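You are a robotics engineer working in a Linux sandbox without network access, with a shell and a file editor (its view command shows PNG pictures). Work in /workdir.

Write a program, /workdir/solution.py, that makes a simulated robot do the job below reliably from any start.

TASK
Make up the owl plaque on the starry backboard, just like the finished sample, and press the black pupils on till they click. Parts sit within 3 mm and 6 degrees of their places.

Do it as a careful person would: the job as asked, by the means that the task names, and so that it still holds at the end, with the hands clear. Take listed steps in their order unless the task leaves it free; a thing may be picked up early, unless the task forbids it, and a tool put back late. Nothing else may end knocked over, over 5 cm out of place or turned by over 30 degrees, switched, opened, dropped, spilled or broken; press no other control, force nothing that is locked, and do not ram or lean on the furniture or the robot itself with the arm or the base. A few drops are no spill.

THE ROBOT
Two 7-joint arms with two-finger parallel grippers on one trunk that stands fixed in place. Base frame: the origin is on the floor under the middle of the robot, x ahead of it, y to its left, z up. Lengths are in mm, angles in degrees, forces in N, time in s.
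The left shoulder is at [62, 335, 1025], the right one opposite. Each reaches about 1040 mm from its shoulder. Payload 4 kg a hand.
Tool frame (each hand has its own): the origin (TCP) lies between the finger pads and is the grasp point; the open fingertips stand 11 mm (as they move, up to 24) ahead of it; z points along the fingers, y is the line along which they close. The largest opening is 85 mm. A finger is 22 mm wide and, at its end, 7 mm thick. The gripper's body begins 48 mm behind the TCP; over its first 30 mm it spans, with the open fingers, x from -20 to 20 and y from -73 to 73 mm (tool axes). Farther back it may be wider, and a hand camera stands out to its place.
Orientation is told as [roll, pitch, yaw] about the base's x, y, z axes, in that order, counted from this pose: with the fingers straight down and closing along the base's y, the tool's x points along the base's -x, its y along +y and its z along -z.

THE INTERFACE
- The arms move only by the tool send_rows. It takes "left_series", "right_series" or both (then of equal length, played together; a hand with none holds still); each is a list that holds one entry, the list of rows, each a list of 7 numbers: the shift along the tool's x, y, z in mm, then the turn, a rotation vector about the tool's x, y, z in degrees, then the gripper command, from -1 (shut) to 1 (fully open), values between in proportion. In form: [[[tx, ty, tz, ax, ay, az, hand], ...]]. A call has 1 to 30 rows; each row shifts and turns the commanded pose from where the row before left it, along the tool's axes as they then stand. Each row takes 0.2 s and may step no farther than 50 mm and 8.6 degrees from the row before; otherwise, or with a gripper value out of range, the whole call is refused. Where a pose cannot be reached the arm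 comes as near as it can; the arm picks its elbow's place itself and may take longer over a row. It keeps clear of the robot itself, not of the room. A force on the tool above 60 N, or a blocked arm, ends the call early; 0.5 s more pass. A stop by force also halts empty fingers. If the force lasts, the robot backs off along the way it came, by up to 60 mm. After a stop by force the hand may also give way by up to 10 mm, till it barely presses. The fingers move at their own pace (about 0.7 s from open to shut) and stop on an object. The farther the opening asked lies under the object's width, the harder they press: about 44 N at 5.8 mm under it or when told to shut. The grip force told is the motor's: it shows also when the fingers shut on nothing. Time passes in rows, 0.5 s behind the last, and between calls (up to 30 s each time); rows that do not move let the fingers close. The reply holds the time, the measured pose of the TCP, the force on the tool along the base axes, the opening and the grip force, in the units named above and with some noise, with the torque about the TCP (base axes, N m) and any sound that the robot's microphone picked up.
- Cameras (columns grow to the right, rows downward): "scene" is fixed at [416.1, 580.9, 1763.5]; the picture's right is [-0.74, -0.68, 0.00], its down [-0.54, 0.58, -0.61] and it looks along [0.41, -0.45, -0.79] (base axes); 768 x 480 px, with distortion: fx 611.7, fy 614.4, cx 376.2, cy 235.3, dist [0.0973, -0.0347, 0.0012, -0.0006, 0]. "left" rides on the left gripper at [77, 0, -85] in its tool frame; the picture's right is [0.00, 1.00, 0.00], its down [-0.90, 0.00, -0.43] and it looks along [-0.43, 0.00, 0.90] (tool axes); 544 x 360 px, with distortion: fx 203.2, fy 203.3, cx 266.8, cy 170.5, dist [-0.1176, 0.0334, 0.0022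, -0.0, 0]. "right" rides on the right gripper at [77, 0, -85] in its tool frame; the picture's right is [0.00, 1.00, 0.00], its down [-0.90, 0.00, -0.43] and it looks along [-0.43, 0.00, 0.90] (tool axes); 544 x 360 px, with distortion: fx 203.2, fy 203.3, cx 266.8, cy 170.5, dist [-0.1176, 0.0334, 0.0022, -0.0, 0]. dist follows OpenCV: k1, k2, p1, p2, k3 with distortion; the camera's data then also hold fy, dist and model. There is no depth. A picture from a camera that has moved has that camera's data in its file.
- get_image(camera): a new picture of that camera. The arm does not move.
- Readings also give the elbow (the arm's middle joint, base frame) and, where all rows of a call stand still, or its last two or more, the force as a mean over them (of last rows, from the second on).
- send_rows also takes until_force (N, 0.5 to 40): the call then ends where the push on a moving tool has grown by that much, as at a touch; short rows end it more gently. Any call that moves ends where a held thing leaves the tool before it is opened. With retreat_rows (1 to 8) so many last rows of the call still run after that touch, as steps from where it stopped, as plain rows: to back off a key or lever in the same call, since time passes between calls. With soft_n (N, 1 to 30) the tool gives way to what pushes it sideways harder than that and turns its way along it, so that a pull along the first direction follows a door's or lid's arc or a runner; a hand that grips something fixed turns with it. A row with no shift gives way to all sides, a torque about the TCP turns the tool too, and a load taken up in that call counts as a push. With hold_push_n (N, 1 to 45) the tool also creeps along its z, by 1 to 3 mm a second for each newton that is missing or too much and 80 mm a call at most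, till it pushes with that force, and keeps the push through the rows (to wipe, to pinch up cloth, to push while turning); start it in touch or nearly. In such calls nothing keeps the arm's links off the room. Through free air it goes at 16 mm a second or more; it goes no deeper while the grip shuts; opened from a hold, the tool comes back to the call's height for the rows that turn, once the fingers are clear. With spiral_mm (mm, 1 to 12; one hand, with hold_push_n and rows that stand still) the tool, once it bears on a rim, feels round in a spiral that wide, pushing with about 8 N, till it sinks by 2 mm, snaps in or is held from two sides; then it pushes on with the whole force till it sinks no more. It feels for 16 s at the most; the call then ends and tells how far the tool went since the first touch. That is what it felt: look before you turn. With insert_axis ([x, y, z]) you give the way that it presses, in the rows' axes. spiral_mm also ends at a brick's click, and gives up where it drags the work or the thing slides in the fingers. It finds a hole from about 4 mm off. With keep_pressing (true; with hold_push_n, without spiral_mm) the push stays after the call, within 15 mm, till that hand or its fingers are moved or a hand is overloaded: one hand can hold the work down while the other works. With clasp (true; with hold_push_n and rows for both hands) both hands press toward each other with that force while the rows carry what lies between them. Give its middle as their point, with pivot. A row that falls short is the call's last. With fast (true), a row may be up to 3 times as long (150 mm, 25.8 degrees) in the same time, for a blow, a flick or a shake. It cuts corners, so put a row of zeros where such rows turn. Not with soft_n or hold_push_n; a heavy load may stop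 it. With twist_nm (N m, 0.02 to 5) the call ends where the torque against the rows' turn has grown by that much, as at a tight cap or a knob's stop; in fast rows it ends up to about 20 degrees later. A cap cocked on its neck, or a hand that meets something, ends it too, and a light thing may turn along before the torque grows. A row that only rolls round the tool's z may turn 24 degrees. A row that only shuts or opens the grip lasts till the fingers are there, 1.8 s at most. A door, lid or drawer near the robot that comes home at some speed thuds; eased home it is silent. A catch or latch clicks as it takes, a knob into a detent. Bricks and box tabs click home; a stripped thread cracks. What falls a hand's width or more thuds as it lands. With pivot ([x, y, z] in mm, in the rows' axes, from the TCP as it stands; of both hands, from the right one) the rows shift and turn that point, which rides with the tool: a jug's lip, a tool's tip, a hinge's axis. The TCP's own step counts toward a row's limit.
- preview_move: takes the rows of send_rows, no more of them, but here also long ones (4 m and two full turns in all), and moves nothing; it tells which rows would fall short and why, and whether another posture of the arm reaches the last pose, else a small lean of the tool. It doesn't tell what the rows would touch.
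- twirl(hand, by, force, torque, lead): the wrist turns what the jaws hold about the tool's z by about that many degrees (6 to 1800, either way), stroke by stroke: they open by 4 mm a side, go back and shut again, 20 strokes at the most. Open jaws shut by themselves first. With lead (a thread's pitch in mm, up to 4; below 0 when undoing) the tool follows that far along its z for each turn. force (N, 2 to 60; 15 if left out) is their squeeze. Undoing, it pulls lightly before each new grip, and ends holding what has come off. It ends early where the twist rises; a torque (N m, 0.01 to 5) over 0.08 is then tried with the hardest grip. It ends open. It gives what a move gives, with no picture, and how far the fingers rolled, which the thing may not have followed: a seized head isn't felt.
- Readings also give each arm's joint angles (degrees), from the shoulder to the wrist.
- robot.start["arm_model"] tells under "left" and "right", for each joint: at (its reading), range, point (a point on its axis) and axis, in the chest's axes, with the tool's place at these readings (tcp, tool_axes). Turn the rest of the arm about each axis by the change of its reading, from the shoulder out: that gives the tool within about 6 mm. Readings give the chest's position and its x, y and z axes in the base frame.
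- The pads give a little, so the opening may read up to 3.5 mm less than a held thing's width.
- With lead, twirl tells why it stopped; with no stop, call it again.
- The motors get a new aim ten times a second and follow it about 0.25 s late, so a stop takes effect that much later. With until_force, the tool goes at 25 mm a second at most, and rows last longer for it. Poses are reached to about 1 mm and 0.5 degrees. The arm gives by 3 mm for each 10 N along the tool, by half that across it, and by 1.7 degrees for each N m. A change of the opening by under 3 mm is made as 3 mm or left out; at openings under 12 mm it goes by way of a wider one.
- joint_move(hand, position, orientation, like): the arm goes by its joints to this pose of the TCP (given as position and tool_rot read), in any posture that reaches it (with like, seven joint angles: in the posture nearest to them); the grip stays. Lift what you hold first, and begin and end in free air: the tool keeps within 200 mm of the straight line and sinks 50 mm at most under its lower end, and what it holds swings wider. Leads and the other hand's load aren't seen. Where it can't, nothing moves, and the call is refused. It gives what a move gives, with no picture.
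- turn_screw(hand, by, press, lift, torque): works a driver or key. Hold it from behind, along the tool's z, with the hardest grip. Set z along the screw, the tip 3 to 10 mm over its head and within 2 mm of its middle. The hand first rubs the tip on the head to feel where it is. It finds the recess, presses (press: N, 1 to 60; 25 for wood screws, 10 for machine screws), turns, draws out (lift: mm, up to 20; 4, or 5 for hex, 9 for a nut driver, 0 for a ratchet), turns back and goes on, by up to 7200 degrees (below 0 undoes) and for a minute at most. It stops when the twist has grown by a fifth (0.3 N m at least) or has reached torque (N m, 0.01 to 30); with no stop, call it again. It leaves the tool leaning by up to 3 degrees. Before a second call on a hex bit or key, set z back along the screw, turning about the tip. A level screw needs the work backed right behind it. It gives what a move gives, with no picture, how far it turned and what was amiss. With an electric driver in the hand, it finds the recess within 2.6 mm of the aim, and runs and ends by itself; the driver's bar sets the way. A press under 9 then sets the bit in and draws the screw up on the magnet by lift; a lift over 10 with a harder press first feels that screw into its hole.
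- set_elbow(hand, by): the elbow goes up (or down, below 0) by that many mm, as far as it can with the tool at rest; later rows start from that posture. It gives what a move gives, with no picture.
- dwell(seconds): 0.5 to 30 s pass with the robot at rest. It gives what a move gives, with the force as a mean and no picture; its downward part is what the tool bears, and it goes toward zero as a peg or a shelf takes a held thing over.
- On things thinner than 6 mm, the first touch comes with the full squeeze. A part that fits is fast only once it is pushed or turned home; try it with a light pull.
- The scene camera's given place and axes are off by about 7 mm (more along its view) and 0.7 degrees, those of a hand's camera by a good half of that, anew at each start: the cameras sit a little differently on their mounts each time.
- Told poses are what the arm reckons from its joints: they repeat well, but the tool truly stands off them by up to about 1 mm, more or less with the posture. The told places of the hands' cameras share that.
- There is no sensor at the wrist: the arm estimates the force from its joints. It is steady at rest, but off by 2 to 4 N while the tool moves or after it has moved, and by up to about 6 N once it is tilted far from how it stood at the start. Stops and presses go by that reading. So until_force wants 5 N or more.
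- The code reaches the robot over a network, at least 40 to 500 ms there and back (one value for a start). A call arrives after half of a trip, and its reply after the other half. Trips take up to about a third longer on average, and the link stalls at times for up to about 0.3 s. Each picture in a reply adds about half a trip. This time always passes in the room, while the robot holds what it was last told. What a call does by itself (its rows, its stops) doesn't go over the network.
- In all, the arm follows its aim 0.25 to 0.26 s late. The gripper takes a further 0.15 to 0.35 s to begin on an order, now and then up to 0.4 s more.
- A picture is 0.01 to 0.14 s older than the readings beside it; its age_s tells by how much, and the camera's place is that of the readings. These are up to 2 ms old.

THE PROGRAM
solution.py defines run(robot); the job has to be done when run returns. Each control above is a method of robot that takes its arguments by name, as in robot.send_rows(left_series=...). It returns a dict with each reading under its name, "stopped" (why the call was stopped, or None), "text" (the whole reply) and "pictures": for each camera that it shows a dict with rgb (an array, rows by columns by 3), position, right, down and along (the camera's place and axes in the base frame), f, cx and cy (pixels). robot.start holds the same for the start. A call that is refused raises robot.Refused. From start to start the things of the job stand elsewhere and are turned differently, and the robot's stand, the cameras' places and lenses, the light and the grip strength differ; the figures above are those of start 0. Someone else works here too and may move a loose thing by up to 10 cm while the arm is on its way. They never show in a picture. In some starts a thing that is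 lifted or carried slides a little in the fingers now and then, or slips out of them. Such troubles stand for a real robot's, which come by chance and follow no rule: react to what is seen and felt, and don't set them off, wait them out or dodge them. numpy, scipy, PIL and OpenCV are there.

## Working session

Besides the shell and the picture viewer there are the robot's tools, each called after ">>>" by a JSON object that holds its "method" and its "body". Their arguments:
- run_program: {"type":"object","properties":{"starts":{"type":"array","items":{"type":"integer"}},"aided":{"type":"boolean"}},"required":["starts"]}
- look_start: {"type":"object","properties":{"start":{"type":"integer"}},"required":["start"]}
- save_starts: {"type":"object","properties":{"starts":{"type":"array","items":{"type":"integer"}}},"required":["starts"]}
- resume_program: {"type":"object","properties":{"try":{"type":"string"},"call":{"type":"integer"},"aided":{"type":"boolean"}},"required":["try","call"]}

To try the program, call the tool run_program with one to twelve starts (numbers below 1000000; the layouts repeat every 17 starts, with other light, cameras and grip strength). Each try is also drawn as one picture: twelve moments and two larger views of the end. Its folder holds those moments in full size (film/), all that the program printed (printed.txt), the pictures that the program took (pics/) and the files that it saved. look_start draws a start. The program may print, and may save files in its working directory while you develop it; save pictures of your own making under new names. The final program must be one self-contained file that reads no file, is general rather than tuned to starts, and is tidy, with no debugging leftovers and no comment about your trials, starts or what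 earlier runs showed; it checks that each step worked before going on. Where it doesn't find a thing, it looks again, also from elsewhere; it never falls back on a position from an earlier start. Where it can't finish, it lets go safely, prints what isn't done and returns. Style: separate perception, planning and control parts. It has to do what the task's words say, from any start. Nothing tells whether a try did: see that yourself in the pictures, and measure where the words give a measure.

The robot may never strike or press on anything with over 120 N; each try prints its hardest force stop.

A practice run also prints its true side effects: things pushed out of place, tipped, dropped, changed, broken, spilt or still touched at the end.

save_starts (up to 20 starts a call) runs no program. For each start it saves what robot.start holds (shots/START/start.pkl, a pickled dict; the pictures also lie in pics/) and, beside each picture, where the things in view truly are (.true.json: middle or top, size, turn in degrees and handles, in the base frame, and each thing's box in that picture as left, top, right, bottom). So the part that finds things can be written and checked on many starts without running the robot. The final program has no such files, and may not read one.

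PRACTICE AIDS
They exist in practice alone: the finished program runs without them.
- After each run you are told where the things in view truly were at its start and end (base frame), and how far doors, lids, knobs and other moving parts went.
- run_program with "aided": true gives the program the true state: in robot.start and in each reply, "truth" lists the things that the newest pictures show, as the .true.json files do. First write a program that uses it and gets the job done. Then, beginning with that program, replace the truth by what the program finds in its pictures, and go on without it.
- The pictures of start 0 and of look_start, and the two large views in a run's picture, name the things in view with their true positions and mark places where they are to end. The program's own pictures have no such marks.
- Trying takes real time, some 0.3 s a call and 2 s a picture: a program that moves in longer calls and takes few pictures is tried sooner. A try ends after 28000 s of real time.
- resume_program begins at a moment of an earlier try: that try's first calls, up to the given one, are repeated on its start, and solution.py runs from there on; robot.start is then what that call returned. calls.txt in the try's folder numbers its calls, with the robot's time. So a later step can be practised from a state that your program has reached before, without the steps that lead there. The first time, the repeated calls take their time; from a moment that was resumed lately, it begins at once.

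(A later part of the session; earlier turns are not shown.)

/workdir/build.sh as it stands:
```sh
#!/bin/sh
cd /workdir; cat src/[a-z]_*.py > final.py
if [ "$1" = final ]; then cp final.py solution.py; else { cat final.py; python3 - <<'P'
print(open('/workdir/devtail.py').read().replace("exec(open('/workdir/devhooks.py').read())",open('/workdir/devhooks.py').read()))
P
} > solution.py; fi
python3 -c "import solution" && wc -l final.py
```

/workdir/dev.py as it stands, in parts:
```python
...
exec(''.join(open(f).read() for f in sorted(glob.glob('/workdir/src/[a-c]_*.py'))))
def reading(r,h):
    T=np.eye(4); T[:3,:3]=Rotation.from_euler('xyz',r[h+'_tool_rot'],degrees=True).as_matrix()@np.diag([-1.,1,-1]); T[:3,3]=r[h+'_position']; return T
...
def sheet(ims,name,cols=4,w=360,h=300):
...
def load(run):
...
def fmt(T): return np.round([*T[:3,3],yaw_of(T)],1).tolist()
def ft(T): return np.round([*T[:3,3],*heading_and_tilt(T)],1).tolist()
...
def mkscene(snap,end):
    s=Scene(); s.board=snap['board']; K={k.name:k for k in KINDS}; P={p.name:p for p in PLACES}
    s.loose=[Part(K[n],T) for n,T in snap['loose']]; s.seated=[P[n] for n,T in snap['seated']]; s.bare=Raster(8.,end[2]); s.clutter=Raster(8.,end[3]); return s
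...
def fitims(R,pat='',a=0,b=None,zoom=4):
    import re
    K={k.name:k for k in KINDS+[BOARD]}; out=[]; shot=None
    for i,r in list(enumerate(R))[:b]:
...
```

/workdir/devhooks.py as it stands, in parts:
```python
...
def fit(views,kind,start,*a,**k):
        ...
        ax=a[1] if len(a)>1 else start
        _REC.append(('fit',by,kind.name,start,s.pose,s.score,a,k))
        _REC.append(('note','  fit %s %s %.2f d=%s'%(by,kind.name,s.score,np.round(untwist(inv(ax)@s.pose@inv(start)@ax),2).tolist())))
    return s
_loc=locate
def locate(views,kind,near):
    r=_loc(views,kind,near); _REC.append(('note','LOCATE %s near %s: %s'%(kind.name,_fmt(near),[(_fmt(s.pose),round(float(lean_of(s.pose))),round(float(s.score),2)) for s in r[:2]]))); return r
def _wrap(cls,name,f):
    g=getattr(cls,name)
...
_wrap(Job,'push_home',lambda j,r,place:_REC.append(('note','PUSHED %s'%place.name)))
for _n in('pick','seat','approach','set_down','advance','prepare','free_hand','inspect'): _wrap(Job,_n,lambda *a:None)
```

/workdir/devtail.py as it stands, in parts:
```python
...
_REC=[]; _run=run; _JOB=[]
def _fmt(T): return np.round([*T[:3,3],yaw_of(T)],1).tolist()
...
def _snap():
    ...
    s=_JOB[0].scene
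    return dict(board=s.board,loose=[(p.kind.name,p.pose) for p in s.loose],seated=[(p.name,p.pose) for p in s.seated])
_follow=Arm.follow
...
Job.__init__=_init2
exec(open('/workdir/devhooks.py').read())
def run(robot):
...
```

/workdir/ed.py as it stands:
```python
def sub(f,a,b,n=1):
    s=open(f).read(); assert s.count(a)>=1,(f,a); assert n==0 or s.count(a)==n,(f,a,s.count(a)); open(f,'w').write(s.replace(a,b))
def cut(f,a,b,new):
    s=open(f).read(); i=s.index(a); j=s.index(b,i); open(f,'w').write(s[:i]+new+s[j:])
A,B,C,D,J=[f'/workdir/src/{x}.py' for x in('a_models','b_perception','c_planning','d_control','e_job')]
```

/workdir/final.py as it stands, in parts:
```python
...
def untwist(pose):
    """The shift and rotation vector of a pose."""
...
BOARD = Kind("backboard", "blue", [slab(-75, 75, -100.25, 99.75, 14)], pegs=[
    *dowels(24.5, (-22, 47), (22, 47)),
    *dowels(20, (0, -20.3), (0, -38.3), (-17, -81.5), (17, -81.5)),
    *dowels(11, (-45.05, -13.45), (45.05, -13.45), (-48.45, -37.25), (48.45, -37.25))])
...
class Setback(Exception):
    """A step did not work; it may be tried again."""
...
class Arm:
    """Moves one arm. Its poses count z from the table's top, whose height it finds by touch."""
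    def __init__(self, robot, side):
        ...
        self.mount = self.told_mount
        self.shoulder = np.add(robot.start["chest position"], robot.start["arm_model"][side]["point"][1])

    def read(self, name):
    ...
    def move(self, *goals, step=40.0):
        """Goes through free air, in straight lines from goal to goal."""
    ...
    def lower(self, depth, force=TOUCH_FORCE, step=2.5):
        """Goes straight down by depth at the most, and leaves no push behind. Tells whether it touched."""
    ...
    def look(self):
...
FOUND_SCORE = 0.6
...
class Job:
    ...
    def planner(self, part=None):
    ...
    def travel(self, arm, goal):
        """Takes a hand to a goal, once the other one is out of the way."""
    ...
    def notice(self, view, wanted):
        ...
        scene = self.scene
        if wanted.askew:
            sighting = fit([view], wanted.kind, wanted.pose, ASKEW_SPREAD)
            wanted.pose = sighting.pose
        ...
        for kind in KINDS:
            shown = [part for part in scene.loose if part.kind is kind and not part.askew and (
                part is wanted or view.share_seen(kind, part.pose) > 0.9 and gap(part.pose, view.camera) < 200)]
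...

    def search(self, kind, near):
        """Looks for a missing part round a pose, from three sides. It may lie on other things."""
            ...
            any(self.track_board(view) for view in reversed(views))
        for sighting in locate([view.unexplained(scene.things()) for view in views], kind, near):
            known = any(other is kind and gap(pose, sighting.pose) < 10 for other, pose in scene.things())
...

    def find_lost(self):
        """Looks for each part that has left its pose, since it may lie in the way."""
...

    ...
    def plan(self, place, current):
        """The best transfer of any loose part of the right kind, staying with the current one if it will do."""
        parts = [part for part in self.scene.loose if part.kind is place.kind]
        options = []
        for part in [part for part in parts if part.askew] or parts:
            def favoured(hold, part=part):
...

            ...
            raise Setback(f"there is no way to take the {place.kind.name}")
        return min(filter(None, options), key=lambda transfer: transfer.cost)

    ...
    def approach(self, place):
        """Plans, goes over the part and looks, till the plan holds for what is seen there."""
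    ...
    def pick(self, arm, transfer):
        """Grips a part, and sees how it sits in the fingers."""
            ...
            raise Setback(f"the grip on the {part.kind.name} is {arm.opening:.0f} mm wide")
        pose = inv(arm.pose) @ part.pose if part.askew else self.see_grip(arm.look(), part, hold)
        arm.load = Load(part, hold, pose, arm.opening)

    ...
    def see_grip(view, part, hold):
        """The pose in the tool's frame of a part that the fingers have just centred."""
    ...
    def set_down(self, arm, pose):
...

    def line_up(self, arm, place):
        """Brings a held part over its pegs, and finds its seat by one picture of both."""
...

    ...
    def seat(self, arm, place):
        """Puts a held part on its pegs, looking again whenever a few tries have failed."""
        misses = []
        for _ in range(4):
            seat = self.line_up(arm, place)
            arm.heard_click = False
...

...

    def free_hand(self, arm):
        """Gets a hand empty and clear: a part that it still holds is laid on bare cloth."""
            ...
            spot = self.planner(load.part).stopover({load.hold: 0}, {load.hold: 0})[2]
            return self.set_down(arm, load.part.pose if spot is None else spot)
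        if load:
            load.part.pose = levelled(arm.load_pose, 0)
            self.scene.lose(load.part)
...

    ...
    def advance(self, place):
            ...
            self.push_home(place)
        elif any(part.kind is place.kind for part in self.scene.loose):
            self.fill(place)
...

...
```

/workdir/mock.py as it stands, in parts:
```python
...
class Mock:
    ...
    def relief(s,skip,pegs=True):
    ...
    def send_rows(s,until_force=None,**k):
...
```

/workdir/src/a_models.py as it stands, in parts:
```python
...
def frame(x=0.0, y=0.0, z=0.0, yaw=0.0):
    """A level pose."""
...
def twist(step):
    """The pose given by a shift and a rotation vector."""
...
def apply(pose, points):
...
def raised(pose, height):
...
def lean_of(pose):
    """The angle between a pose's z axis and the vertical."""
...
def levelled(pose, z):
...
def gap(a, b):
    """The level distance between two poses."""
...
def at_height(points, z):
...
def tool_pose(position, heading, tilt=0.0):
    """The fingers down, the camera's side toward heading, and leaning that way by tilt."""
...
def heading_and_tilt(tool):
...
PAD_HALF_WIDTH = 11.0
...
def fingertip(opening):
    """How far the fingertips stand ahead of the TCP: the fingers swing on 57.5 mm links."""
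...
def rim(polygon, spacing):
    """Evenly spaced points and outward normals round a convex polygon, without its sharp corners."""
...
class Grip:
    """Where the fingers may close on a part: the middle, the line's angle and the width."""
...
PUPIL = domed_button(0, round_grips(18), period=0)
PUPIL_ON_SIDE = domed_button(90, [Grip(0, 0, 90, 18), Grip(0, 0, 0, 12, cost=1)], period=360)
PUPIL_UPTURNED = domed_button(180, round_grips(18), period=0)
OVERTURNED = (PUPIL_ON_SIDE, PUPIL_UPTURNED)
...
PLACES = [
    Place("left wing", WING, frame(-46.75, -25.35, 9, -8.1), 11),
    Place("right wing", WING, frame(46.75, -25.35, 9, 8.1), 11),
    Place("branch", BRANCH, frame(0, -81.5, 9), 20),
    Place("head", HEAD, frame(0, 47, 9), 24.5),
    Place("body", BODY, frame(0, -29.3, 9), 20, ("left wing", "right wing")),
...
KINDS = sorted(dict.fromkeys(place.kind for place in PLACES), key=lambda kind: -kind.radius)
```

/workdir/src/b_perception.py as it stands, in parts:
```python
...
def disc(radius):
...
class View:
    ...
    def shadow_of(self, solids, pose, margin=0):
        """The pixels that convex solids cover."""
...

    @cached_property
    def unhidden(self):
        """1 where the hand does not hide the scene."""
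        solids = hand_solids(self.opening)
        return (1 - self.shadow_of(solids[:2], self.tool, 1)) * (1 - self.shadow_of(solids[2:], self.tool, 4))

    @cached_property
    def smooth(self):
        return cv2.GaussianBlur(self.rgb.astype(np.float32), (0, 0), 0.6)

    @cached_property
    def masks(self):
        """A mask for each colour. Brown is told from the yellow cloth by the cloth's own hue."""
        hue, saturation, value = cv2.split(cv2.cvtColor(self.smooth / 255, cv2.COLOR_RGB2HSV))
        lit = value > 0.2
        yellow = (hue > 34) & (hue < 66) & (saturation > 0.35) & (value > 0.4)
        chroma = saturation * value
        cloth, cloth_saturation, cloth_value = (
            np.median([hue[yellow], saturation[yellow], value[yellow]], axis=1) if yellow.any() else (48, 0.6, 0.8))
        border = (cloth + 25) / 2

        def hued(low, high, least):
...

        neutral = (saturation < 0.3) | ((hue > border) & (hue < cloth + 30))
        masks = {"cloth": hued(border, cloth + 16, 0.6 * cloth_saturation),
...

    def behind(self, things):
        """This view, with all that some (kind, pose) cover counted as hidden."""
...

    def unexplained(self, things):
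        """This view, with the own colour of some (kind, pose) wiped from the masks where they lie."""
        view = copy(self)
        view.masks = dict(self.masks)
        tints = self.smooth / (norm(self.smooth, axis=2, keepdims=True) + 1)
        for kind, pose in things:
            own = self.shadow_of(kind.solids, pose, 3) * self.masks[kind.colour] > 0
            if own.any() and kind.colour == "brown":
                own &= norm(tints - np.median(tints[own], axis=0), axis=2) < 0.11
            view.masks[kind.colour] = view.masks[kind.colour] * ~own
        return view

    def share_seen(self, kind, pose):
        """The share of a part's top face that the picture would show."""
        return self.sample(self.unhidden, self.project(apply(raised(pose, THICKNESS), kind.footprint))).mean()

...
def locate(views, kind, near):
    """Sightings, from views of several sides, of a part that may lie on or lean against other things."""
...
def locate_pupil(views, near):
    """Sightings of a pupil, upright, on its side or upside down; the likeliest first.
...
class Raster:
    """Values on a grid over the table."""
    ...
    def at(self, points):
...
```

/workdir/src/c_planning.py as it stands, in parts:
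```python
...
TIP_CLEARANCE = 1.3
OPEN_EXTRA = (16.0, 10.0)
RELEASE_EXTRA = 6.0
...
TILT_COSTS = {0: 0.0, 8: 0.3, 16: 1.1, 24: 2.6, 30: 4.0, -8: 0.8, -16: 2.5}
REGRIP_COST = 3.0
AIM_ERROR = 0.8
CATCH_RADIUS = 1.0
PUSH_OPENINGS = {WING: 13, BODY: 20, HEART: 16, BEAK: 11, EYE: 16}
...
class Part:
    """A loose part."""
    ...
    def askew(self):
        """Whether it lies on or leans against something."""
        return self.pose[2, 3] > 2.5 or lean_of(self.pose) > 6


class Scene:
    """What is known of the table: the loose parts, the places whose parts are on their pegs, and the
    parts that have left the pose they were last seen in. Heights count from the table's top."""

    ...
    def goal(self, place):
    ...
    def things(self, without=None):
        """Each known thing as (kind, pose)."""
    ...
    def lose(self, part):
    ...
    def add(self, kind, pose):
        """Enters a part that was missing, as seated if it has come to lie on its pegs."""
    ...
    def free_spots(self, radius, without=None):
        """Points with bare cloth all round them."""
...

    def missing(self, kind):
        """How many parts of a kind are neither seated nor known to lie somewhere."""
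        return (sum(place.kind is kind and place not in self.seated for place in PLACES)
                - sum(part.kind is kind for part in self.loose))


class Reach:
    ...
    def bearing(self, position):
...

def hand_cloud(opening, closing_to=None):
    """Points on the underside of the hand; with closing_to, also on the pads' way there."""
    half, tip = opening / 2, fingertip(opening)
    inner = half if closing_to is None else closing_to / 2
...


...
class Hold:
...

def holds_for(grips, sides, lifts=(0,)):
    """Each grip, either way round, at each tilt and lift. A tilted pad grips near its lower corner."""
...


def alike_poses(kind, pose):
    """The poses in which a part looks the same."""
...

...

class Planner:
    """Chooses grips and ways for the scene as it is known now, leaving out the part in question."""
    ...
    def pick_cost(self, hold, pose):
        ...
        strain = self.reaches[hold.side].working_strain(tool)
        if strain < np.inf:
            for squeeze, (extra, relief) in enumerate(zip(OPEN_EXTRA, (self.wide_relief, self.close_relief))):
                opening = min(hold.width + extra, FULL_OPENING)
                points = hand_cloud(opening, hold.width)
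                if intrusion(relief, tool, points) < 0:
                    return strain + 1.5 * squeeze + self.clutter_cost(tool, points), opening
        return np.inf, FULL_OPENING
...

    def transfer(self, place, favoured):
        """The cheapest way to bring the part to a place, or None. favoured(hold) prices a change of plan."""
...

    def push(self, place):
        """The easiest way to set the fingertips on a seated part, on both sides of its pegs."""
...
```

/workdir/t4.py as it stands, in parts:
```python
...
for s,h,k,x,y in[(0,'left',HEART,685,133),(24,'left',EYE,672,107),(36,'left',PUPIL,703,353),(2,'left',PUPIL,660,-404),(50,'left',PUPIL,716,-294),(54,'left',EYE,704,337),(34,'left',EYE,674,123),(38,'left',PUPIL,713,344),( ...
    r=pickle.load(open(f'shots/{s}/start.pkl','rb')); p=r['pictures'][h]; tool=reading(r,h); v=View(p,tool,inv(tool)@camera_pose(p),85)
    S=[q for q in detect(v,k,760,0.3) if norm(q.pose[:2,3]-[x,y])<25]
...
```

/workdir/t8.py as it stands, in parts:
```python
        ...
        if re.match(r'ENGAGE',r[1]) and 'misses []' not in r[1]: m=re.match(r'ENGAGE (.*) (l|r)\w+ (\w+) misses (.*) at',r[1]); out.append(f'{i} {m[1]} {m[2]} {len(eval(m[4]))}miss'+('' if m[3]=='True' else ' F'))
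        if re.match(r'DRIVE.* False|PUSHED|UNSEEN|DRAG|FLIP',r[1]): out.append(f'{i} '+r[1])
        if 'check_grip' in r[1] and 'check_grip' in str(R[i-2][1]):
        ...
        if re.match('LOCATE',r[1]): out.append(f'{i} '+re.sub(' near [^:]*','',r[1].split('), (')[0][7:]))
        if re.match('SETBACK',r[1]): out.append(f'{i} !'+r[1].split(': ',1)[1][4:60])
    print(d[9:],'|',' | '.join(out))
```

View /workdir/v/a.png

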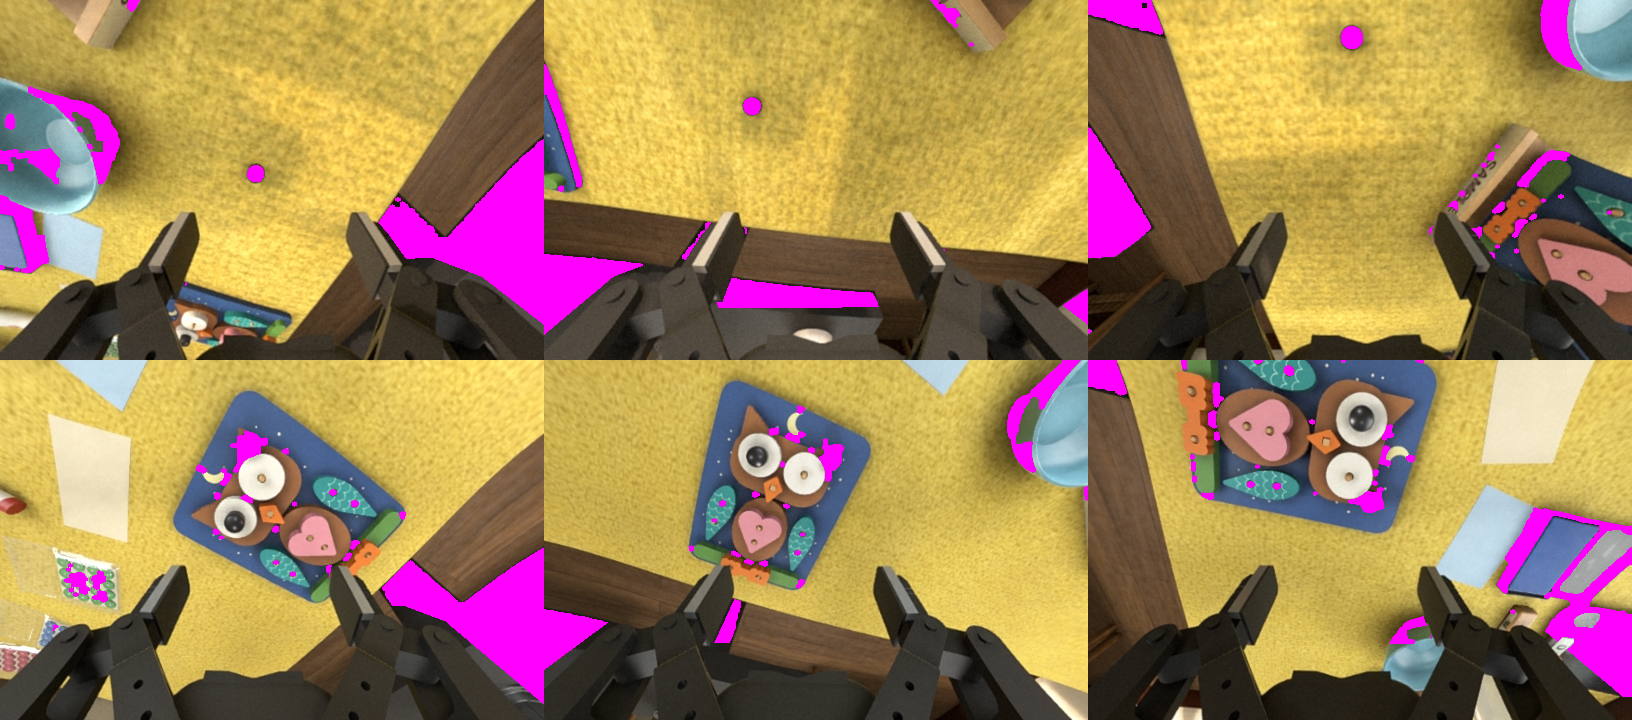

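```bash
cd /workdir && python3 - <<'E'
from ed import *
cut(B,"        neutral = (saturation < 0.3)","    def behind(",'''        dark = (value < 0.75 * cloth_value) & (chroma < 0.4 * cloth_saturation * cloth_value)
        masks = {"cloth": hued(border, cloth + 16, 0.6 * cloth_saturation),
                 "brown": hued(10, border, 0.4 * cloth_saturation),
                 "green": hued(cloth + 20, 140, 0.22), "teal": hued(145, 202, 0.2), "blue": hued(203, 245, 0.3),
                 "pink": hued(-45, 12, 0.1) & (value > 0.4),
                 "white": (saturation < 0.4 * cloth_saturation) & (value > 0.55),
                 "black": dark, "grey": dark & (saturation < 0.3)}
        for colour in ("teal", "black", "grey"):
            masks[colour] = cv2.morphologyEx(np.uint8(masks[colour]), cv2.MORPH_CLOSE, np.ones((5, 5), np.uint8))
        masks["grey"] = cv2.morphologyEx(masks["grey"], cv2.MORPH_OPEN, disc(2))
        return {colour: np.float32(mask) * self.unhidden for colour, mask in masks.items()}

''')
cut(B,"    def unexplained(","    def share_seen(",'''    def unexplained(self, things):
        """This view, with the own colour of some (kind, pose), and the shade on them, wiped from the masks."""
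        view = copy(self)
        view.masks = dict(self.masks)
        tints = self.smooth / (norm(self.smooth, axis=2, keepdims=True) + 1)
        for kind, pose in things:
            covered = self.shadow_of(kind.solids, pose, 3)
            own = covered * self.masks[kind.colour] > 0
            if own.any() and kind.colour == "brown":
                own &= norm(tints - np.median(tints[own], axis=0), axis=2) < 0.11
            view.masks[kind.colour] = view.masks[kind.colour] * ~own
            view.masks["black"] = view.masks["black"] * np.maximum(1 - covered, self.masks["grey"])
        return view

''')
# ---------- rescue grips
sub(A,'''    @cached_property
    def footprint(self):''','''    @cached_property
    def pinches(self):
        """More grips, for a part that lies awkwardly: wherever the pads meet it squarely and opposite each other."""
        points = np.vstack([np.vstack([piece, rim(piece, 0.5)[0]]) for piece in self.pieces])
        found = []
        for angle in range(0, 180, 10):
            axes = frame(yaw=angle)[:2, :2]
            along, across = (points @ axes).T
            for middle in np.arange(across.min(), across.max(), 4):
                bands = [np.abs(across - middle - shift) < PAD_HALF_WIDTH for shift in (0, -2, 2)]
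                ends = np.array([(along[band].min(), along[band].max()) for band in bands])
                near, far = (across[bands[0] & (np.abs(along - end) < 0.3)] for end in ends[0])
                skew, width = max(near.min() - far.max(), far.min() - near.max(), 0), ends[0, 1] - ends[0, 0]
                slope = np.abs(ends - ends[0]).max() / 2
                if 6 < width < 77 and skew < 0.2 * width and slope < 0.3:
                    cost = 2 + 10 * skew / width + 5 * slope + abs(middle) / 20
                    found.append(Grip(*axes @ (ends[0].mean(), middle), angle, width, cost))
        return found

    @cached_property
    def footprint(self):''')
# ---------- planning
sub(C,"OPEN_EXTRA = (16.0, 10.0)","OPEN_EXTRA = (16.0, 10.0, 5.0)")
sub(C,"enumerate(zip(OPEN_EXTRA, (self.wide_relief, self.close_relief))):","enumerate(zip(OPEN_EXTRA, reliefs)):")
sub(C,"        if strain < np.inf:\n            for squeeze","        if strain < np.inf:\n            reliefs = self.wide_relief, self.close_relief, self.close_relief\n            for squeeze")
sub(C,"return strain + 1.5 * squeeze + self","return strain + 1.5 * squeeze ** 2 + self")
sub(C,"REGRIP_COST = 3.0\n","REGRIP_COST = 3.0\nROLL_TILTS = (-16, 66)\n")
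cut(C,"def holds_for(","def alike_poses(",'''def holds_for(grips, sides, lifts=(0,), tilts=tuple(TILT_COSTS), centred=False):
    """Each grip, either way round, at each tilt and lift. Unless centred, a tilted pad grips near its lower corner."""
    for side, grip, turn, tilt, lift in product(sides, grips, (90, -90), tilts, lifts):
        tool = tool_pose((0, 0, 0), grip.angle + turn, tilt)
        low_side = -1 if tilt >= 0 else 1
        inset = PAD_HALF_WIDTH if centred else min(PAD_HALF_WIDTH, 1.7 / np.tan(np.radians(abs(tilt) + 1e-3)))
        middle = frame(grip.x, grip.y, grip.height + TIP_CLEARANCE + lift, grip.angle + turn)
        corner = apply(tool, (low_side * PAD_HALF_WIDTH, 0, fingertip(grip.width - 1)))
        tool[:3, 3] = apply(middle, (low_side * inset, 0, 0)) - corner
        yield Hold(side, grip.width, tool, grip.cost + TILT_COSTS[tilt] + lift / 2)


def rolling_holds(kind, sides):
    """The holds from which tilting the tool forward rolls an overturned pupil toward upright."""
    lift = 2 if kind is PUPIL_ON_SIDE else 0
    holds = holds_for(kind.grips, sides, (lift,), ROLL_TILTS[:1], centred=True)
    return [hold for hold in holds if kind is PUPIL_UPTURNED or abs(heading_and_tilt(hold.tool)[0]) < 1]


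''')
cut(C,"    def transfer(self, place","    def push(self",'''    def final_costs(self, place):
        """For each hold that can end a transfer: the cost of seating the part, or of rolling it over."""
        kind = self.part.kind
        if kind in OVERTURNED:
            return {hold: 0.0 for hold in rolling_holds(kind, self.reaches)}
        costs, known = {}, {}
        for hold in holds_for(kind.grips, self.reaches):
            key = hold if kind.period else (hold.side, hold.cost)
            if key not in known:
                known[key] = self.best_seat(hold, place)[0]
            costs[hold] = known[key]
        return costs

    def transfer(self, place, favoured):
        """The cheapest way to bring the part to a place, or None. favoured(hold) prices a change of plan."""
        kind, askew = self.part.kind, self.part.askew
        finals = self.final_costs(place)

        def picks(holds):
            found = ((hold, *self.pick_cost(hold, self.part.pose)) for hold in holds)
            return [Transfer(self.part, hold, opening, cost + hold.cost + favoured(hold))
                    for hold, cost, opening in found if cost < np.inf]

        lifts = (0, 2, 4)
        options = [] if askew else [replace(pick, cost=pick.cost + finals[pick.hold]) for pick in picks(finals)]
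        firsts = picks(holds_for(kind.grips, self.reaches, lifts if askew else (0,)))
        if not firsts:
            firsts = picks(holds_for(kind.pinches, self.reaches, lifts, (0, -8, 8, 16), centred=True))
        firsts = {pick.hold: pick for pick in sorted(firsts, key=by_cost)[:6]}
        seconds = sorted(finals, key=lambda hold: finals[hold] + hold.cost)[:6]
        seconds = {hold: finals[hold] + hold.cost + REGRIP_COST for hold in seconds}
        least = min(map(by_cost, firsts.values()), default=np.inf) + min(seconds.values())
        if least < min(map(by_cost, options), default=np.inf):
            cost, hold, stopover = self.stopover({hold: pick.cost for hold, pick in firsts.items()}, seconds)
            if hold is not None:
                options.append(replace(firsts[hold], cost=cost, stopover=stopover))
        return min((option for option in options if option.cost < np.inf), key=by_cost, default=None)

    def roll(self, side, width):
        """The tool's poses before and after rolling a pupil over, low above a free spot; None if there is none."""
        reach, points = self.reaches[side], hand_cloud(width + RELEASE_EXTRA)
        options = []
        for spot, winding in product(self.scene.free_spots(45, self.part), (-90, -60, 60, 90)):
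            tools = [tool_pose((0, 0, 0), reach.bearing(spot) + winding, tilt) for tilt in ROLL_TILTS]
            for tool in tools:
                tool[:3, 3] = np.r_[spot, 0] - tool[:3, 2] * fingertip(width)
                tool[2, 3] += TIP_CLEARANCE - apply(tool, points)[:, 2].min()
            cost = sum(reach.working_strain(tool) for tool in tools) + gap(tools[0], self.part.pose) / 200
            options.append((cost, tools))
        for cost, tools in sorted(options, key=lambda option: option[0]):
            if cost < np.inf and all(intrusion(raster, tool, cloud) < 0 for tool in tools for raster, cloud in (
                    (self.wide_relief, points), (self.clutter, np.vstack([points, WRIST])))):
                return tools
        return None

''')
sub(C,'''class Planner:''','''def by_cost(transfer):
    return transfer.cost


class Planner:''')
sub(C,'''

def hand_cloud(''','''WRIST = cloud((-70, 70), (-70, 70), np.arange(-380, -200, 20), 14)


def hand_cloud(''')
sub(C,'''    def missing(self, kind):
        """How many parts of a kind are neither seated nor known to lie somewhere."""
        return (sum(place.kind is kind and place not in self.seated for place in PLACES)
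                - sum(part.kind is kind for part in self.loose))
''','''    def parts(self, kind):
        """The loose parts of a kind, whichever way up they lie."""
        return [part for part in self.loose if part.kind.name == kind.name]

    def missing(self, kind):
        """How many parts of a kind are neither seated nor known to lie somewhere."""
        places = [place for place in PLACES if place.kind.name == kind.name and place not in self.seated]
        return len(places) - len(self.parts(kind))
''')
sub(C,'''        return self.pose[2, 3] > 2.5 or lean_of(self.pose) > 6
''','''        return self.pose[2, 3] > 2.5 or lean_of(self.pose) > 6

    @property
    def awkward(self):
        return self.askew or self.kind in OVERTURNED
''')
# ---------- job
sub(J,"        if wanted.askew:\n","        if wanted.awkward:\n")
sub(J,"if part.kind is kind and not part.askew and (","if part.kind is kind and not part.awkward and (")
cut(J,"        for sighting in locate([view","    def find_lost(",'''        views = [view.unexplained(scene.things()) for view in views]
        for sighting in locate_pupil(views, near) if kind.name == PUPIL.name else locate(views, kind, near):
            known = any(other.name == kind.name and gap(pose, sighting.pose) < 12 for other, pose in scene.things())
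            if scene.missing(kind) and sighting.score > FOUND_SCORE and not known:
                scene.add(sighting.kind, sighting.pose)

''')
sub(J,'''        parts = [part for part in self.scene.loose if part.kind is place.kind]
''','''        parts = self.scene.parts(place.kind)
        if not parts:
            raise Setback(f"the {place.kind.name} is out of sight")
''')
sub(J,"        return min(filter(None, options), key=lambda transfer: transfer.cost)","        return min(filter(None, options), key=by_cost)")
sub(J,"""        pose = inv(arm.pose) @ part.pose if part.askew else self.see_grip(arm.look(), part, hold)
""","""        exact = transfer.stopover is None and not part.awkward
        pose = self.see_grip(arm.look(), part, hold) if exact else inv(arm.pose) @ part.pose
""")
sub(J,'''    def line_up(self''','''    def roll_over(self, arm):
        """Rolls a held pupil a quarter turn, lets it go just over the cloth, and looks how it lies then."""
        part = arm.load.part
        tools = self.planner(part).roll(arm.side, arm.load.width)
        if tools is None:
            raise Setback("there is no room to roll the pupil over")
        before, after = (raised(tool, 20) for tool in tools)
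        self.travel(arm, before)
        arm.move(after, step=15)
        arm.lower(arm.pose[2, 3] - tools[1][2, 3])
        part.pose = levelled(arm.load_pose, 0)
        arm.load = None
        self.scene.loose.remove(part)
        arm.grip(arm.opening + 1 + RELEASE_EXTRA)
        arm.move(raised(after, 10), step=5)
        arm.move(raised(before, 30))
        self.search(PUPIL, part.pose)

    def line_up(self''')
cut(J,"        for _ in range(4):\n            arm, transfer = self.approach","    def free_hand(",'''        for _ in range(8):
            arm, transfer = self.approach(place)
            self.pick(arm, transfer)
            if transfer.stopover is not None:
                self.set_down(arm, transfer.stopover)
            elif transfer.part.kind in OVERTURNED:
                self.roll_over(arm)
            else:
                return self.seat(arm, place)
        raise Setback(f"no grip will do for the {place.name}")

''')
sub(J,'''            return self.set_down(arm, load.part.pose if spot is None else spot)
''','''            self.set_down(arm, load.part.pose if spot is None else spot)
            return self.scene.lose(load.part)
''')
sub(J,"elif any(part.kind is place.kind for part in self.scene.loose):","elif self.scene.parts(place.kind):")
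E
./build.sh && python3 - <<'E'
import os; os.chdir('/workdir')
from dev import *
ims=[]
for k in KINDS+[PUPIL_ON_SIDE]:
    t=time.time(); P=k.pinches; print(k.name,len(P),'%.2fs'%(time.time()-t),end='; ')
    im=np.full((400,400,3),255,np.uint8); s=170/k.radius if k.radius>25 else 6
    for p in k.pieces: cv2.fillConvexPoly(im,np.int32(p*s+200),(200,200,200))
    for g in P:
        d=np.array([np.cos(np.radians(g.angle)),np.sin(np.radians(g.angle))])*g.width/2; c=np.array([g.x,g.y]); cv2.line(im,tuple(np.int32((c-d)*s+200)),tuple(np.int32((c+d)*s+200)),(0,0,200),1,cv2.LINE_AA)
    ims.append(im)
sheet(ims,'v/a.png',5,260,260)
E
```

```text
1949 final.py
branch 39 0.02s; head 12 0.02s; body 102 0.01s; wing 41 0.01s; feet 69 0.01s; heart 94 0.01s; eye disc 138 0.01s; beak 53 0.00s; pupil 90 0.00s; pupil 46 0.00s; 
```

View /workdir/v/a.png

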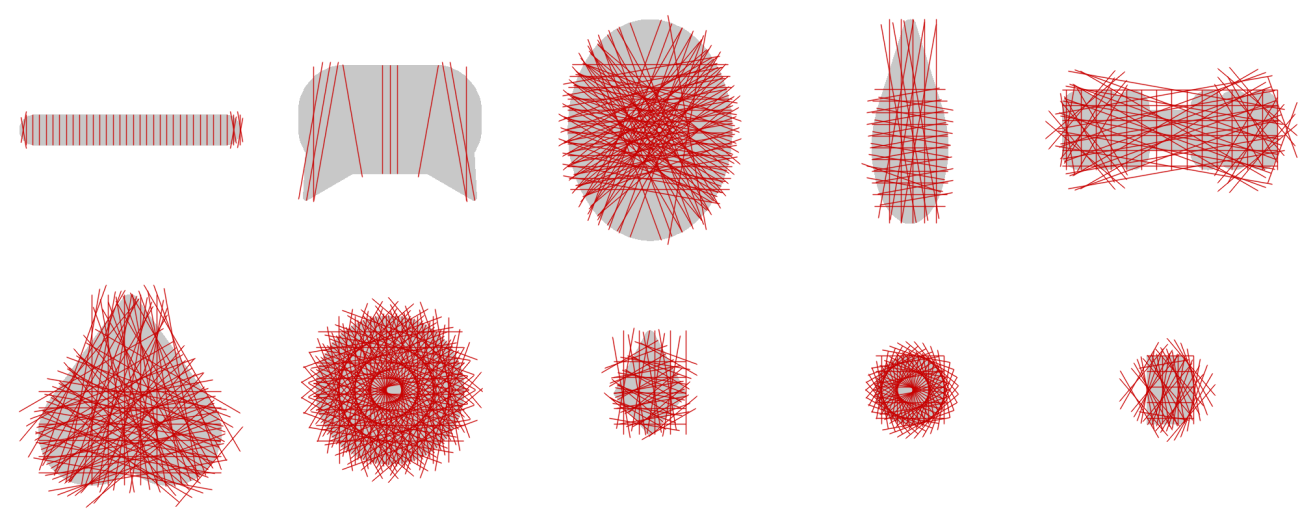

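```bash
cd /workdir && cat > t19.py <<'E'
from dev import *
from scipy.optimize import linprog
import sys
rng=np.random.default_rng(0); ims=[]
def setup(s):
    R=load(f'014_start{s}/'); st=pickle.load(open(f'shots/{s}/start.pkl','rb')); sc=mkscene(R[-1][1],R[-1]); sc.loose=[]
    return sc,{h:Reach(np.add(st['chest position'],st['arm_model'][h]['point'][1])-[0,0,760]) for h in('left','right')}
S=[setup(s) for s in(4,6,11,13,16)]
for n,pl in enumerate(PLACES):
    if n in(0,8,10): continue
    bad=0; T0=0; N=int(sys.argv[1])
    for t in range(N):
        sc,re=S[t%5]; sc.seated=PLACES[:n]; sc.loose=[]; k=pl.kind
        a=rng.uniform(0,2*np.pi); G=sc.goal(pl); T=frame(*(rng.uniform(5,100)*np.array([np.cos(a),np.sin(a)])))@levelled(G,0)@frame(yaw=rng.normal(0,30))
        f=k.footprint; hh=sc.relief(0).at(apply(T,f)); r=linprog([1,0,0],-np.c_[np.ones(len(f)),f[:,:2]],-hh,bounds=[(0,None),(-.6,.6),(-.6,.6)]).x
        T=levelled(T,r[0])@twist([0,0,0,np.degrees(np.arctan(r[2])),-np.degrees(np.arctan(r[1])),0])
        p=Part(k,T); sc.loose=[p]; t0=time.time(); tr=Planner(sc,re,p).transfer(pl,lambda h:0); T0=max(T0,time.time()-t0)
        if tr is None:
            bad+=1; r=sc.relief(0,p); c=np.int32(sc.board[:2,3]-Raster.ORIGIN); im=cv2.applyColorMap(np.uint8(r.values*6),cv2.COLORMAP_JET)
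            for o in k.pieces: cv2.polylines(im,[np.int32(apply(T,at_height(o,0))[:,:2]-Raster.ORIGIN)],True,(255,255,255),1)
            im=im[c[1]-130:c[1]+130,c[0]-130:c[0]+130].copy(); cv2.putText(im,'z%.0f l%.0f'%(T[2,3],lean_of(T)),(2,14),0,.5,(255,255,255)); ims.append(im)
    print(pl.name,bad,'of',N,'max %.1fs'%T0)
sheet(ims[:24],'v/a.png',6,260,260)
E
python3 t19.py 25
```

```text
right wing 0 of 25 max 0.9s
branch 1 of 25 max 0.9s
head 1 of 25 max 0.2s
body 0 of 25 max 0.2s
feet 0 of 25 max 0.2s
heart 0 of 25 max 0.3s
beak 0 of 25 max 1.2s
right eye disc 2 of 25 max 0.5s
right pupil 1 of 25 max 0.6s
```

View /workdir/v/a.png

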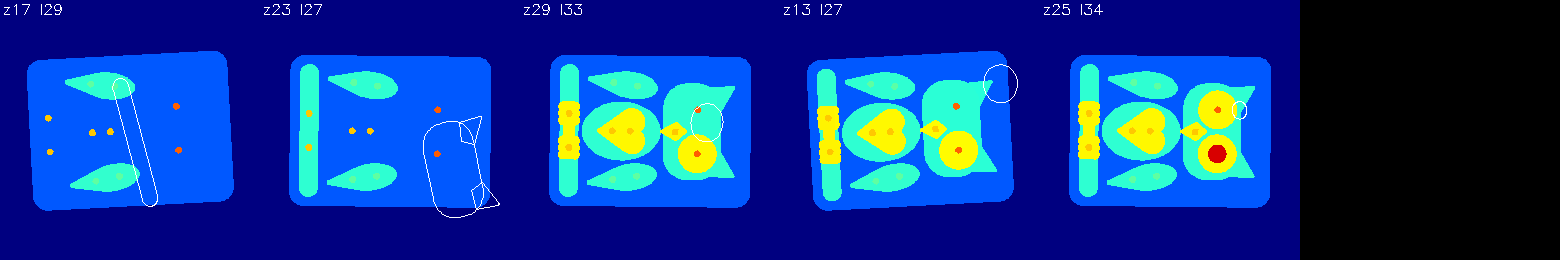

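```bash
cd /workdir && cat > devdrop.py <<'E'
# ---- practice only: lets parts fall on the way, to exercise the recovery ----
_DROP={'on':None,'done':Counter(),'rng':None}
_lu=Job.line_up
def _lu2(self,arm,place):
    if _DROP['rng'] is None: _DROP['rng']=np.random.default_rng(int(abs(self.scene.board[0,3])*1000))
    if any(w in place.name for w in _WHICH) and not _DROP['done'][place.name]: _DROP['on']=place.name
    try: return _lu(self,arm,place)
    finally: _DROP['on']=None
Job.line_up=_lu2
_fo=Arm.follow
def _fo2(self,poses,**o):
    if _DROP['on'] and self.load and not o:
        name=_DROP['on']; _DROP['on']=None; _DROP['done'][name]+=1
        d=np.array([gap(p,poses[-1]) for p in poses]); want=min(_DROP['rng'].uniform(25,135),d[0]); j=max(int(np.argmax(d<want)),2)
        rows=[[*map(float,untwist(inv(a)@b)),self.command] for a,b in zip(poses,poses[1:])][:j+3]
        for r in rows[j-1:]: r[6]=float(min(2*(self.opening+8)/85-1,1))
        for f in range(0,len(rows),30): self.reply=self.robot.send_rows(**{f"{self.side}_series":[rows[f:f+30]]})
        self.command=rows[-1][6]; self.load.slipped=True
        _REC.append(('note','DROP '+name)); raise Setback('drop')
    return _fo(self,poses,**o)
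Arm.follow=_fo2
_att=Job.attempt
_print=print
def print(*a):
    if not str(a[0]).startswith('Setback'): _print(*a)
E
cat > build.sh <<'E'
#!/bin/sh
cd /workdir; cat src/[a-z]_*.py > final.py
if [ "$1" = final ]; then cp final.py solution.py; else { cat final.py; python3 - "$@" <<'P'
import sys
h=open('/workdir/devhooks.py').read()
if len(sys.argv)>1: h+='\n_WHICH=%r\n'%sys.argv[2].split(',')+open('/workdir/devdrop.py').read()
print(open('/workdir/devtail.py').read().replace("exec(open('/workdir/devhooks.py').read())",h))
P
} > solution.py; fi
python3 -c "import solution" && wc -l final.py
E
python3 - <<'E'
from ed import *
sub('devhooks.py',"""_loc=locate
def locate(views,kind,near):
    r=_loc(views,kind,near); _REC.append(('note','LOCATE %s near %s: %s'%(kind.name,_fmt(near),[(_fmt(s.pose),round(float(lean_of(s.pose))),round(float(s.score),2)) for s in r[:2]]))); return r
""","""def _kn(k): return k.name+{PUPIL_ON_SIDE:'-side',PUPIL_UPTURNED:'-down'}.get(k,'')
def _lnote(r,kind,near): _REC.append(('note','LOCATE %s near %s: %s'%(_kn(r[0].kind if r else kind),_fmt(near),[(_fmt(s.pose),round(float(lean_of(s.pose))),round(float(s.score),2)) for s in r[:2]]))); return r
_loc=locate; _locp=locate_pupil
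def locate(views,kind,near):
    r=_loc(views,kind,near); return r if kind.name=='pupil' else _lnote(r,kind,near)
def locate_pupil(views,near): return _lnote(_locp(views,near),PUPIL,near)
""")
sub('devhooks.py',"for _n in(","_wrap(Job,'roll_over',lambda j,r,arm:_REC.append(('note','FLIP done')))\nfor _n in(")
sub('devhooks.py',"r[1]","r[1]",0) if 0 else None
sub('devhooks.py',"('fit',by,kind.name,","('fit',by,_kn(kind),")
sub('dev.py',"K={k.name:k for k in KINDS}; P=","K=KK; P=")
sub('dev.py',"K={k.name:k for k in KINDS+[BOARD]};","K=KK;")
sub('dev.py',"def reading(","KK={k.name:k for k in KINDS+[BOARD]}|{'pupil-side':PUPIL_ON_SIDE,'pupil-down':PUPIL_UPTURNED}\ndef reading(")
sub('devtail.py',"loose=[(p.kind.name,p.pose)","loose=[(_kn(p.kind),p.pose)")
sub('t8.py',"DRAG|FLIP","DRAG|FLIP|DROP")
sub('t8.py',"if re.match('SETBACK',r[1]):","if re.match('SETBACK',r[1]) and not r[1].endswith('drop'):")
sub('t8.py',"PUSHED|","PUSHED (?!body)|")
E
./build.sh drop pupil,beak,eye,heart && python3 mock.py 5 2>&1 | tail -20; python3 - <<'E'
import os; os.chdir('/workdir')
from dev import *
R=load('014_start9/'); st=pickle.load(open('shots/9/start.pkl','rb')); sc=mkscene(R[-1][1],R[-1])
re={h:Reach(np.add(st['chest position'],st['arm_model'][h]['point'][1])-[0,0,760]) for h in('left','right')}
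for k in OVERTURNED:
  for pos in((713,59,0,40),(560,-100,0,170)):
    p=Part(k,frame(*pos)); sc.loose=[p]; pl=Planner(sc,re,p); t=time.time(); tr=pl.transfer(PLACES[-1],lambda h:0)
    print(tr.hold.side,ft(p.pose@tr.hold.tool),round(tr.cost,1),tr.stopover is not None and fmt(tr.stopover),[ft(T) for T in pl.roll(tr.hold.side,17.6)],round(time.time()-t,1))
    a,b=pl.roll(tr.hold.side,17.6); P=b@inv(tr.hold.tool); print('   lowest point of pupil at release',apply(P,k.body)[:,2].min().round(1),'lean',lean_of(P).round())
E
```

```text
1949 final.py
13 things
The owl plaque is complete.
cpu 58 s, sim 438 s, 110 pictures
left [710.3, 56.7, 27.0, 40.0, 8.0] 7.5 [610.0, 80.0, 0.0, 30.0] [[634.9, 97.3, 27.5, -82.0, -16.0], [630.9, 126.1, 21.2, -82.0, 66.0]] 0.3
   lowest point of pupil at release 4.7 lean 58.0
right [560.0, -100.0, 25.7, -10.0, 0.0] 6.9 [586.0, 32.0, 0.0, -90.0] [[587.7, -177.5, 27.5, 75.7, -16.0], [580.5, -205.6, 21.2, 75.7, 66.0]] 0.3
   lowest point of pupil at release 7.3 lean 66.0
left [707.5, 54.4, 27.8, -140.0, -16.0] 3.0 False [[634.9, 97.3, 27.5, -82.0, -16.0], [630.9, 126.1, 21.2, -82.0, 66.0]] 0.2
   lowest point of pupil at release 1.9 lean 82.0
right [566.7, -97.6, 27.8, 20.0, -16.0] 2.5 False [[587.7, -177.5, 27.5, 75.7, -16.0], [580.5, -205.6, 21.2, 75.7, 66.0]] 0.3
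   lowest point of pupil at release 1.9 lean 82.0
```

>>> {"method": "run_program", "body": {"starts": [4,6,13,16], "aided": true}}

```text
start 4: the program ran to its end; ended at 1039 s after 553 calls; force stops 0; side effects: none; picture: runs/015_start4/film.png
truly, at the start (base frame, mm): starry backboard middle [661.0, -5.0, 777.0], turned -92.0 degrees; wooden branch middle [640.0, 308.0, 764.0], turned 67.0 degrees; wooden owl body middle [701.0, 159.0, 764.0], turned -69.0 degrees; wooden owl head middle [717.0, -161.0, 770.0], turned -82.0 degrees; wooden owl wing middle [552.0, 405.0, 764.0], turned 10.0 degrees; wooden owl wing middle [528.0, -226.0, 764.0], turned 1.0 degrees; wooden owl feet middle [586.0, -292.0, 764.0], turned 8.0 degrees; wooden heart middle [602.0, 177.0, 764.0], turned -93.0 degrees; wooden owl beak middle [593.0, -211.0, 764.0], turned 72.0 degrees; wooden eye disc middle [530.0, 131.0, 764.0], turned -147.0 degrees; wooden eye disc middle [608.0, -412.0, 764.0], turned 151.0 degrees; pupil button middle [713.0, 344.0, 766.0], turned 51.0 degrees; pupil button middle [514.0, -75.0, 766.0], turned 88.0 degrees
truly, at the end (base frame, mm): starry backboard middle [665.0, 0.0, 777.0], turned -94.0 degrees; wooden branch middle [585.0, 6.0, 773.0], turned -93.0 degrees; wooden owl body middle [637.0, 3.0, 773.0], turned -94.0 degrees; wooden owl head middle [714.0, -4.0, 779.0], turned -94.0 degrees; wooden owl wing middle [640.0, 48.0, 773.0], turned -102.0 degrees; wooden owl wing middle [635.0, -45.0, 773.0], turned -86.0 degrees; wooden owl feet middle [585.0, 5.0, 782.0], turned 87.0 degrees; wooden heart middle [637.0, 2.0, 782.0], turned -94.0 degrees; wooden owl beak middle [665.0, -29.0, 779.0], turned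 -51.0 degrees; wooden eye disc middle [713.0, 18.0, 783.0], turned -71.0 degrees; wooden eye disc middle [711.0, -26.0, 782.0], turned -132.0 degrees; pupil button middle [713.0, 344.0, 766.0], turned 51.0 degrees; pupil button middle [613.0, -30.0, 775.0], turned 102.0 degrees
Not done: beak, left pupil, right pupil.
cpu 101 s, sim 1039 s, 145 pictures

start 6: the program ran to its end; ended at 896 s after 480 calls; force stops 0; side effects: none; picture: runs/015_start6/film.png
truly, at the start (base frame, mm): starry backboard middle [658.0, -71.0, 777.0], turned -88.0 degrees; wooden branch middle [544.0, 224.0, 764.0], turned 99.0 degrees; wooden owl body middle [710.0, 237.0, 764.0], turned -171.0 degrees; wooden owl head middle [714.0, -228.0, 770.0], turned -93.0 degrees; wooden owl wing middle [630.0, 80.0, 764.0], turned 86.0 degrees; wooden owl wing middle [619.0, -249.0, 764.0], turned 116.0 degrees; wooden owl feet middle [635.0, -504.0, 764.0], turned -170.0 degrees; wooden heart middle [512.0, -115.0, 764.0], turned -75.0 degrees; wooden owl beak middle [549.0, -341.0, 764.0], turned 54.0 degrees; wooden eye disc middle [503.0, 67.0, 764.0], turned 84.0 degrees; wooden eye disc middle [676.0, -353.0, 764.0], turned -153.0 degrees; pupil button middle [611.0, 306.0, 766.0], turned -162.0 degrees; pupil button middle [749.0, -357.0, 766.0], turned -112.0 degrees; finished owl sample middle [802.0, -508.0, 856.0], turned -105.0 degrees; weighing bowl middle [835.0, -320.0, 783.0], turned -90.0 degrees; bag of carded green buttons middle [842.0, 135.0, 765.0], turned -76.0 degrees
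truly, at the end (base frame, mm): starry backboard middle [660.0, -14.0, 777.0], turned -85.0 degrees; wooden branch middle [579.0, -21.0, 773.0], turned 94.0 degrees; wooden owl body middle [631.0, -17.0, 773.0], turned -85.0 degrees; wooden owl head middle [708.0, -9.0, 779.0], turned -85.0 degrees; wooden owl wing middle [636.0, -64.0, 773.0], turned -77.0 degrees; wooden owl wing middle [628.0, 31.0, 773.0], turned -93.0 degrees; wooden owl feet middle [578.0, -21.0, 782.0], turned -85.0 degrees; wooden heart middle [631.0, -16.0, 782.0], turned -86.0 degrees; wooden owl beak middle [683.0, -12.0, 782.0], turned -85.0 degrees; wooden eye disc middle [704.0, 11.0, 782.0], turned 70.0 degrees; wooden eye disc middle [709.0, -32.0, 782.0], turned 162.0 degrees; pupil button middle [704.0, 12.0, 794.0], turned 175.0 degrees; pupil button middle [708.0, -32.0, 794.0], turned -92.0 degrees
The owl plaque is complete.
cpu 53 s, sim 896 s, 125 pictures

start 13: the program ran to its end; ended at 1564 s after 761 calls; force stops 0; side effects: none; picture: runs/015_start13/film.png
truly, at the start (base frame, mm): starry backboard middle [540.0, 30.0, 777.0], turned 176.0 degrees; wooden branch middle [640.0, 449.0, 764.0], turned -6.0 degrees; wooden owl body middle [576.0, 279.0, 764.0], turned -3.0 degrees; wooden owl head middle [563.0, -189.0, 770.0], turned -82.0 degrees; wooden owl wing middle [699.0, 67.0, 764.0], turned 53.0 degrees; wooden owl wing middle [674.0, -269.0, 764.0], turned -168.0 degrees; wooden owl feet middle [702.0, -98.0, 764.0], turned -57.0 degrees; wooden heart middle [734.0, -14.0, 764.0], turned 94.0 degrees; wooden owl beak middle [474.0, -164.0, 764.0], turned 172.0 degrees; wooden eye disc middle [512.0, 372.0, 764.0], turned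 54.0 degrees; wooden eye disc middle [593.0, -300.0, 764.0], turned -169.0 degrees; pupil button middle [540.0, 446.0, 766.0], turned -22.0 degrees; pupil button middle [481.0, -308.0, 766.0], turned -163.0 degrees; weighing bowl middle [785.0, -220.0, 783.0], turned -90.0 degrees; finished owl sample middle [775.0, -422.0, 856.0], turned -111.0 degrees; bag of carded green buttons middle [792.0, 235.0, 765.0], turned -76.0 degrees
truly, at the end (base frame, mm): starry backboard middle [540.0, 31.0, 777.0], turned 175.0 degrees; wooden branch middle [547.0, 112.0, 773.0], turned -5.0 degrees; wooden owl body middle [542.0, 60.0, 773.0], turned -4.0 degrees; wooden owl head middle [537.0, -17.0, 779.0], turned 176.0 degrees; wooden owl wing middle [589.0, 55.0, 773.0], turned 168.0 degrees; wooden owl wing middle [496.0, 62.0, 773.0], turned -177.0 degrees; wooden owl feet middle [546.0, 112.0, 782.0], turned -4.0 degrees; wooden heart middle [543.0, 60.0, 782.0], turned 176.0 degrees; wooden owl beak middle [515.0, -83.0, 764.0], turned -32.0 degrees; wooden eye disc middle [515.0, -15.0, 782.0], turned 120.0 degrees; wooden eye disc middle [559.0, -18.0, 782.0], turned 154.0 degrees; pupil button middle [559.0, -18.0, 794.0], turned -67.0 degrees; pupil button middle [597.0, -108.0, 769.0], turned 67.0 degrees
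Not done: beak, right pupil.
cpu 165 s, sim 1564 s, 203 pictures

start 16: the program ran to its end; ended at 938 s after 412 calls; force stops 0; side effects: none; picture: runs/015_start16/film.png
truly, at the start (base frame, mm): starry backboard middle [600.0, 80.0, 777.0], turned -90.0 degrees; wooden branch middle [687.0, 436.0, 764.0], turned -92.0 degrees; wooden owl body middle [647.0, 224.0, 764.0], turned -72.0 degrees; wooden owl head middle [654.0, -104.0, 770.0], turned 109.0 degrees; wooden owl wing middle [644.0, 324.0, 764.0], turned 111.0 degrees; wooden owl wing middle [544.0, -152.0, 764.0], turned -48.0 degrees; wooden owl feet middle [582.0, -253.0, 764.0], turned 163.0 degrees; wooden heart middle [456.0, 310.0, 764.0], turned -35.0 degrees; wooden owl beak middle [526.0, -35.0, 764.0], turned 170.0 degrees; wooden eye disc middle [556.0, 226.0, 764.0], turned 90.0 degrees; wooden eye disc middle [462.0, 130.0, 764.0], turned 18.0 degrees; pupil button middle [526.0, 498.0, 766.0], turned 22.0 degrees; pupil button middle [623.0, -206.0, 766.0], turned 80.0 degrees; finished owl sample middle [776.0, -350.0, 856.0], turned -117.0 degrees; weighing bowl middle [785.0, -170.0, 783.0], turned -90.0 degrees
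truly, at the end (base frame, mm): starry backboard middle [603.0, 76.0, 777.0], turned -89.0 degrees; wooden branch middle [523.0, 75.0, 773.0], turned -90.0 degrees; wooden owl body middle [575.0, 75.0, 773.0], turned -90.0 degrees; wooden owl head middle [652.0, 76.0, 779.0], turned -89.0 degrees; wooden owl wing middle [575.0, 29.0, 773.0], turned -82.0 degrees; wooden owl wing middle [575.0, 122.0, 773.0], turned -98.0 degrees; wooden owl feet middle [522.0, 76.0, 782.0], turned 91.0 degrees; wooden heart middle [574.0, 75.0, 782.0], turned -89.0 degrees; wooden owl beak middle [560.0, -15.0, 769.0], turned 137.0 degrees; wooden eye disc middle [589.0, 180.0, 764.0], turned 102.0 degrees; wooden eye disc middle [629.0, 73.0, 791.0], turned 171.0 degrees; pupil button middle [526.0, 498.0, 766.0], turned 22.0 degrees; pupil button middle [623.0, -206.0, 766.0], turned 80.0 degrees
Not done: beak, left eye disc, right eye disc, left pupil, right pupil.
cpu 45 s, sim 938 s, 119 pictures
```

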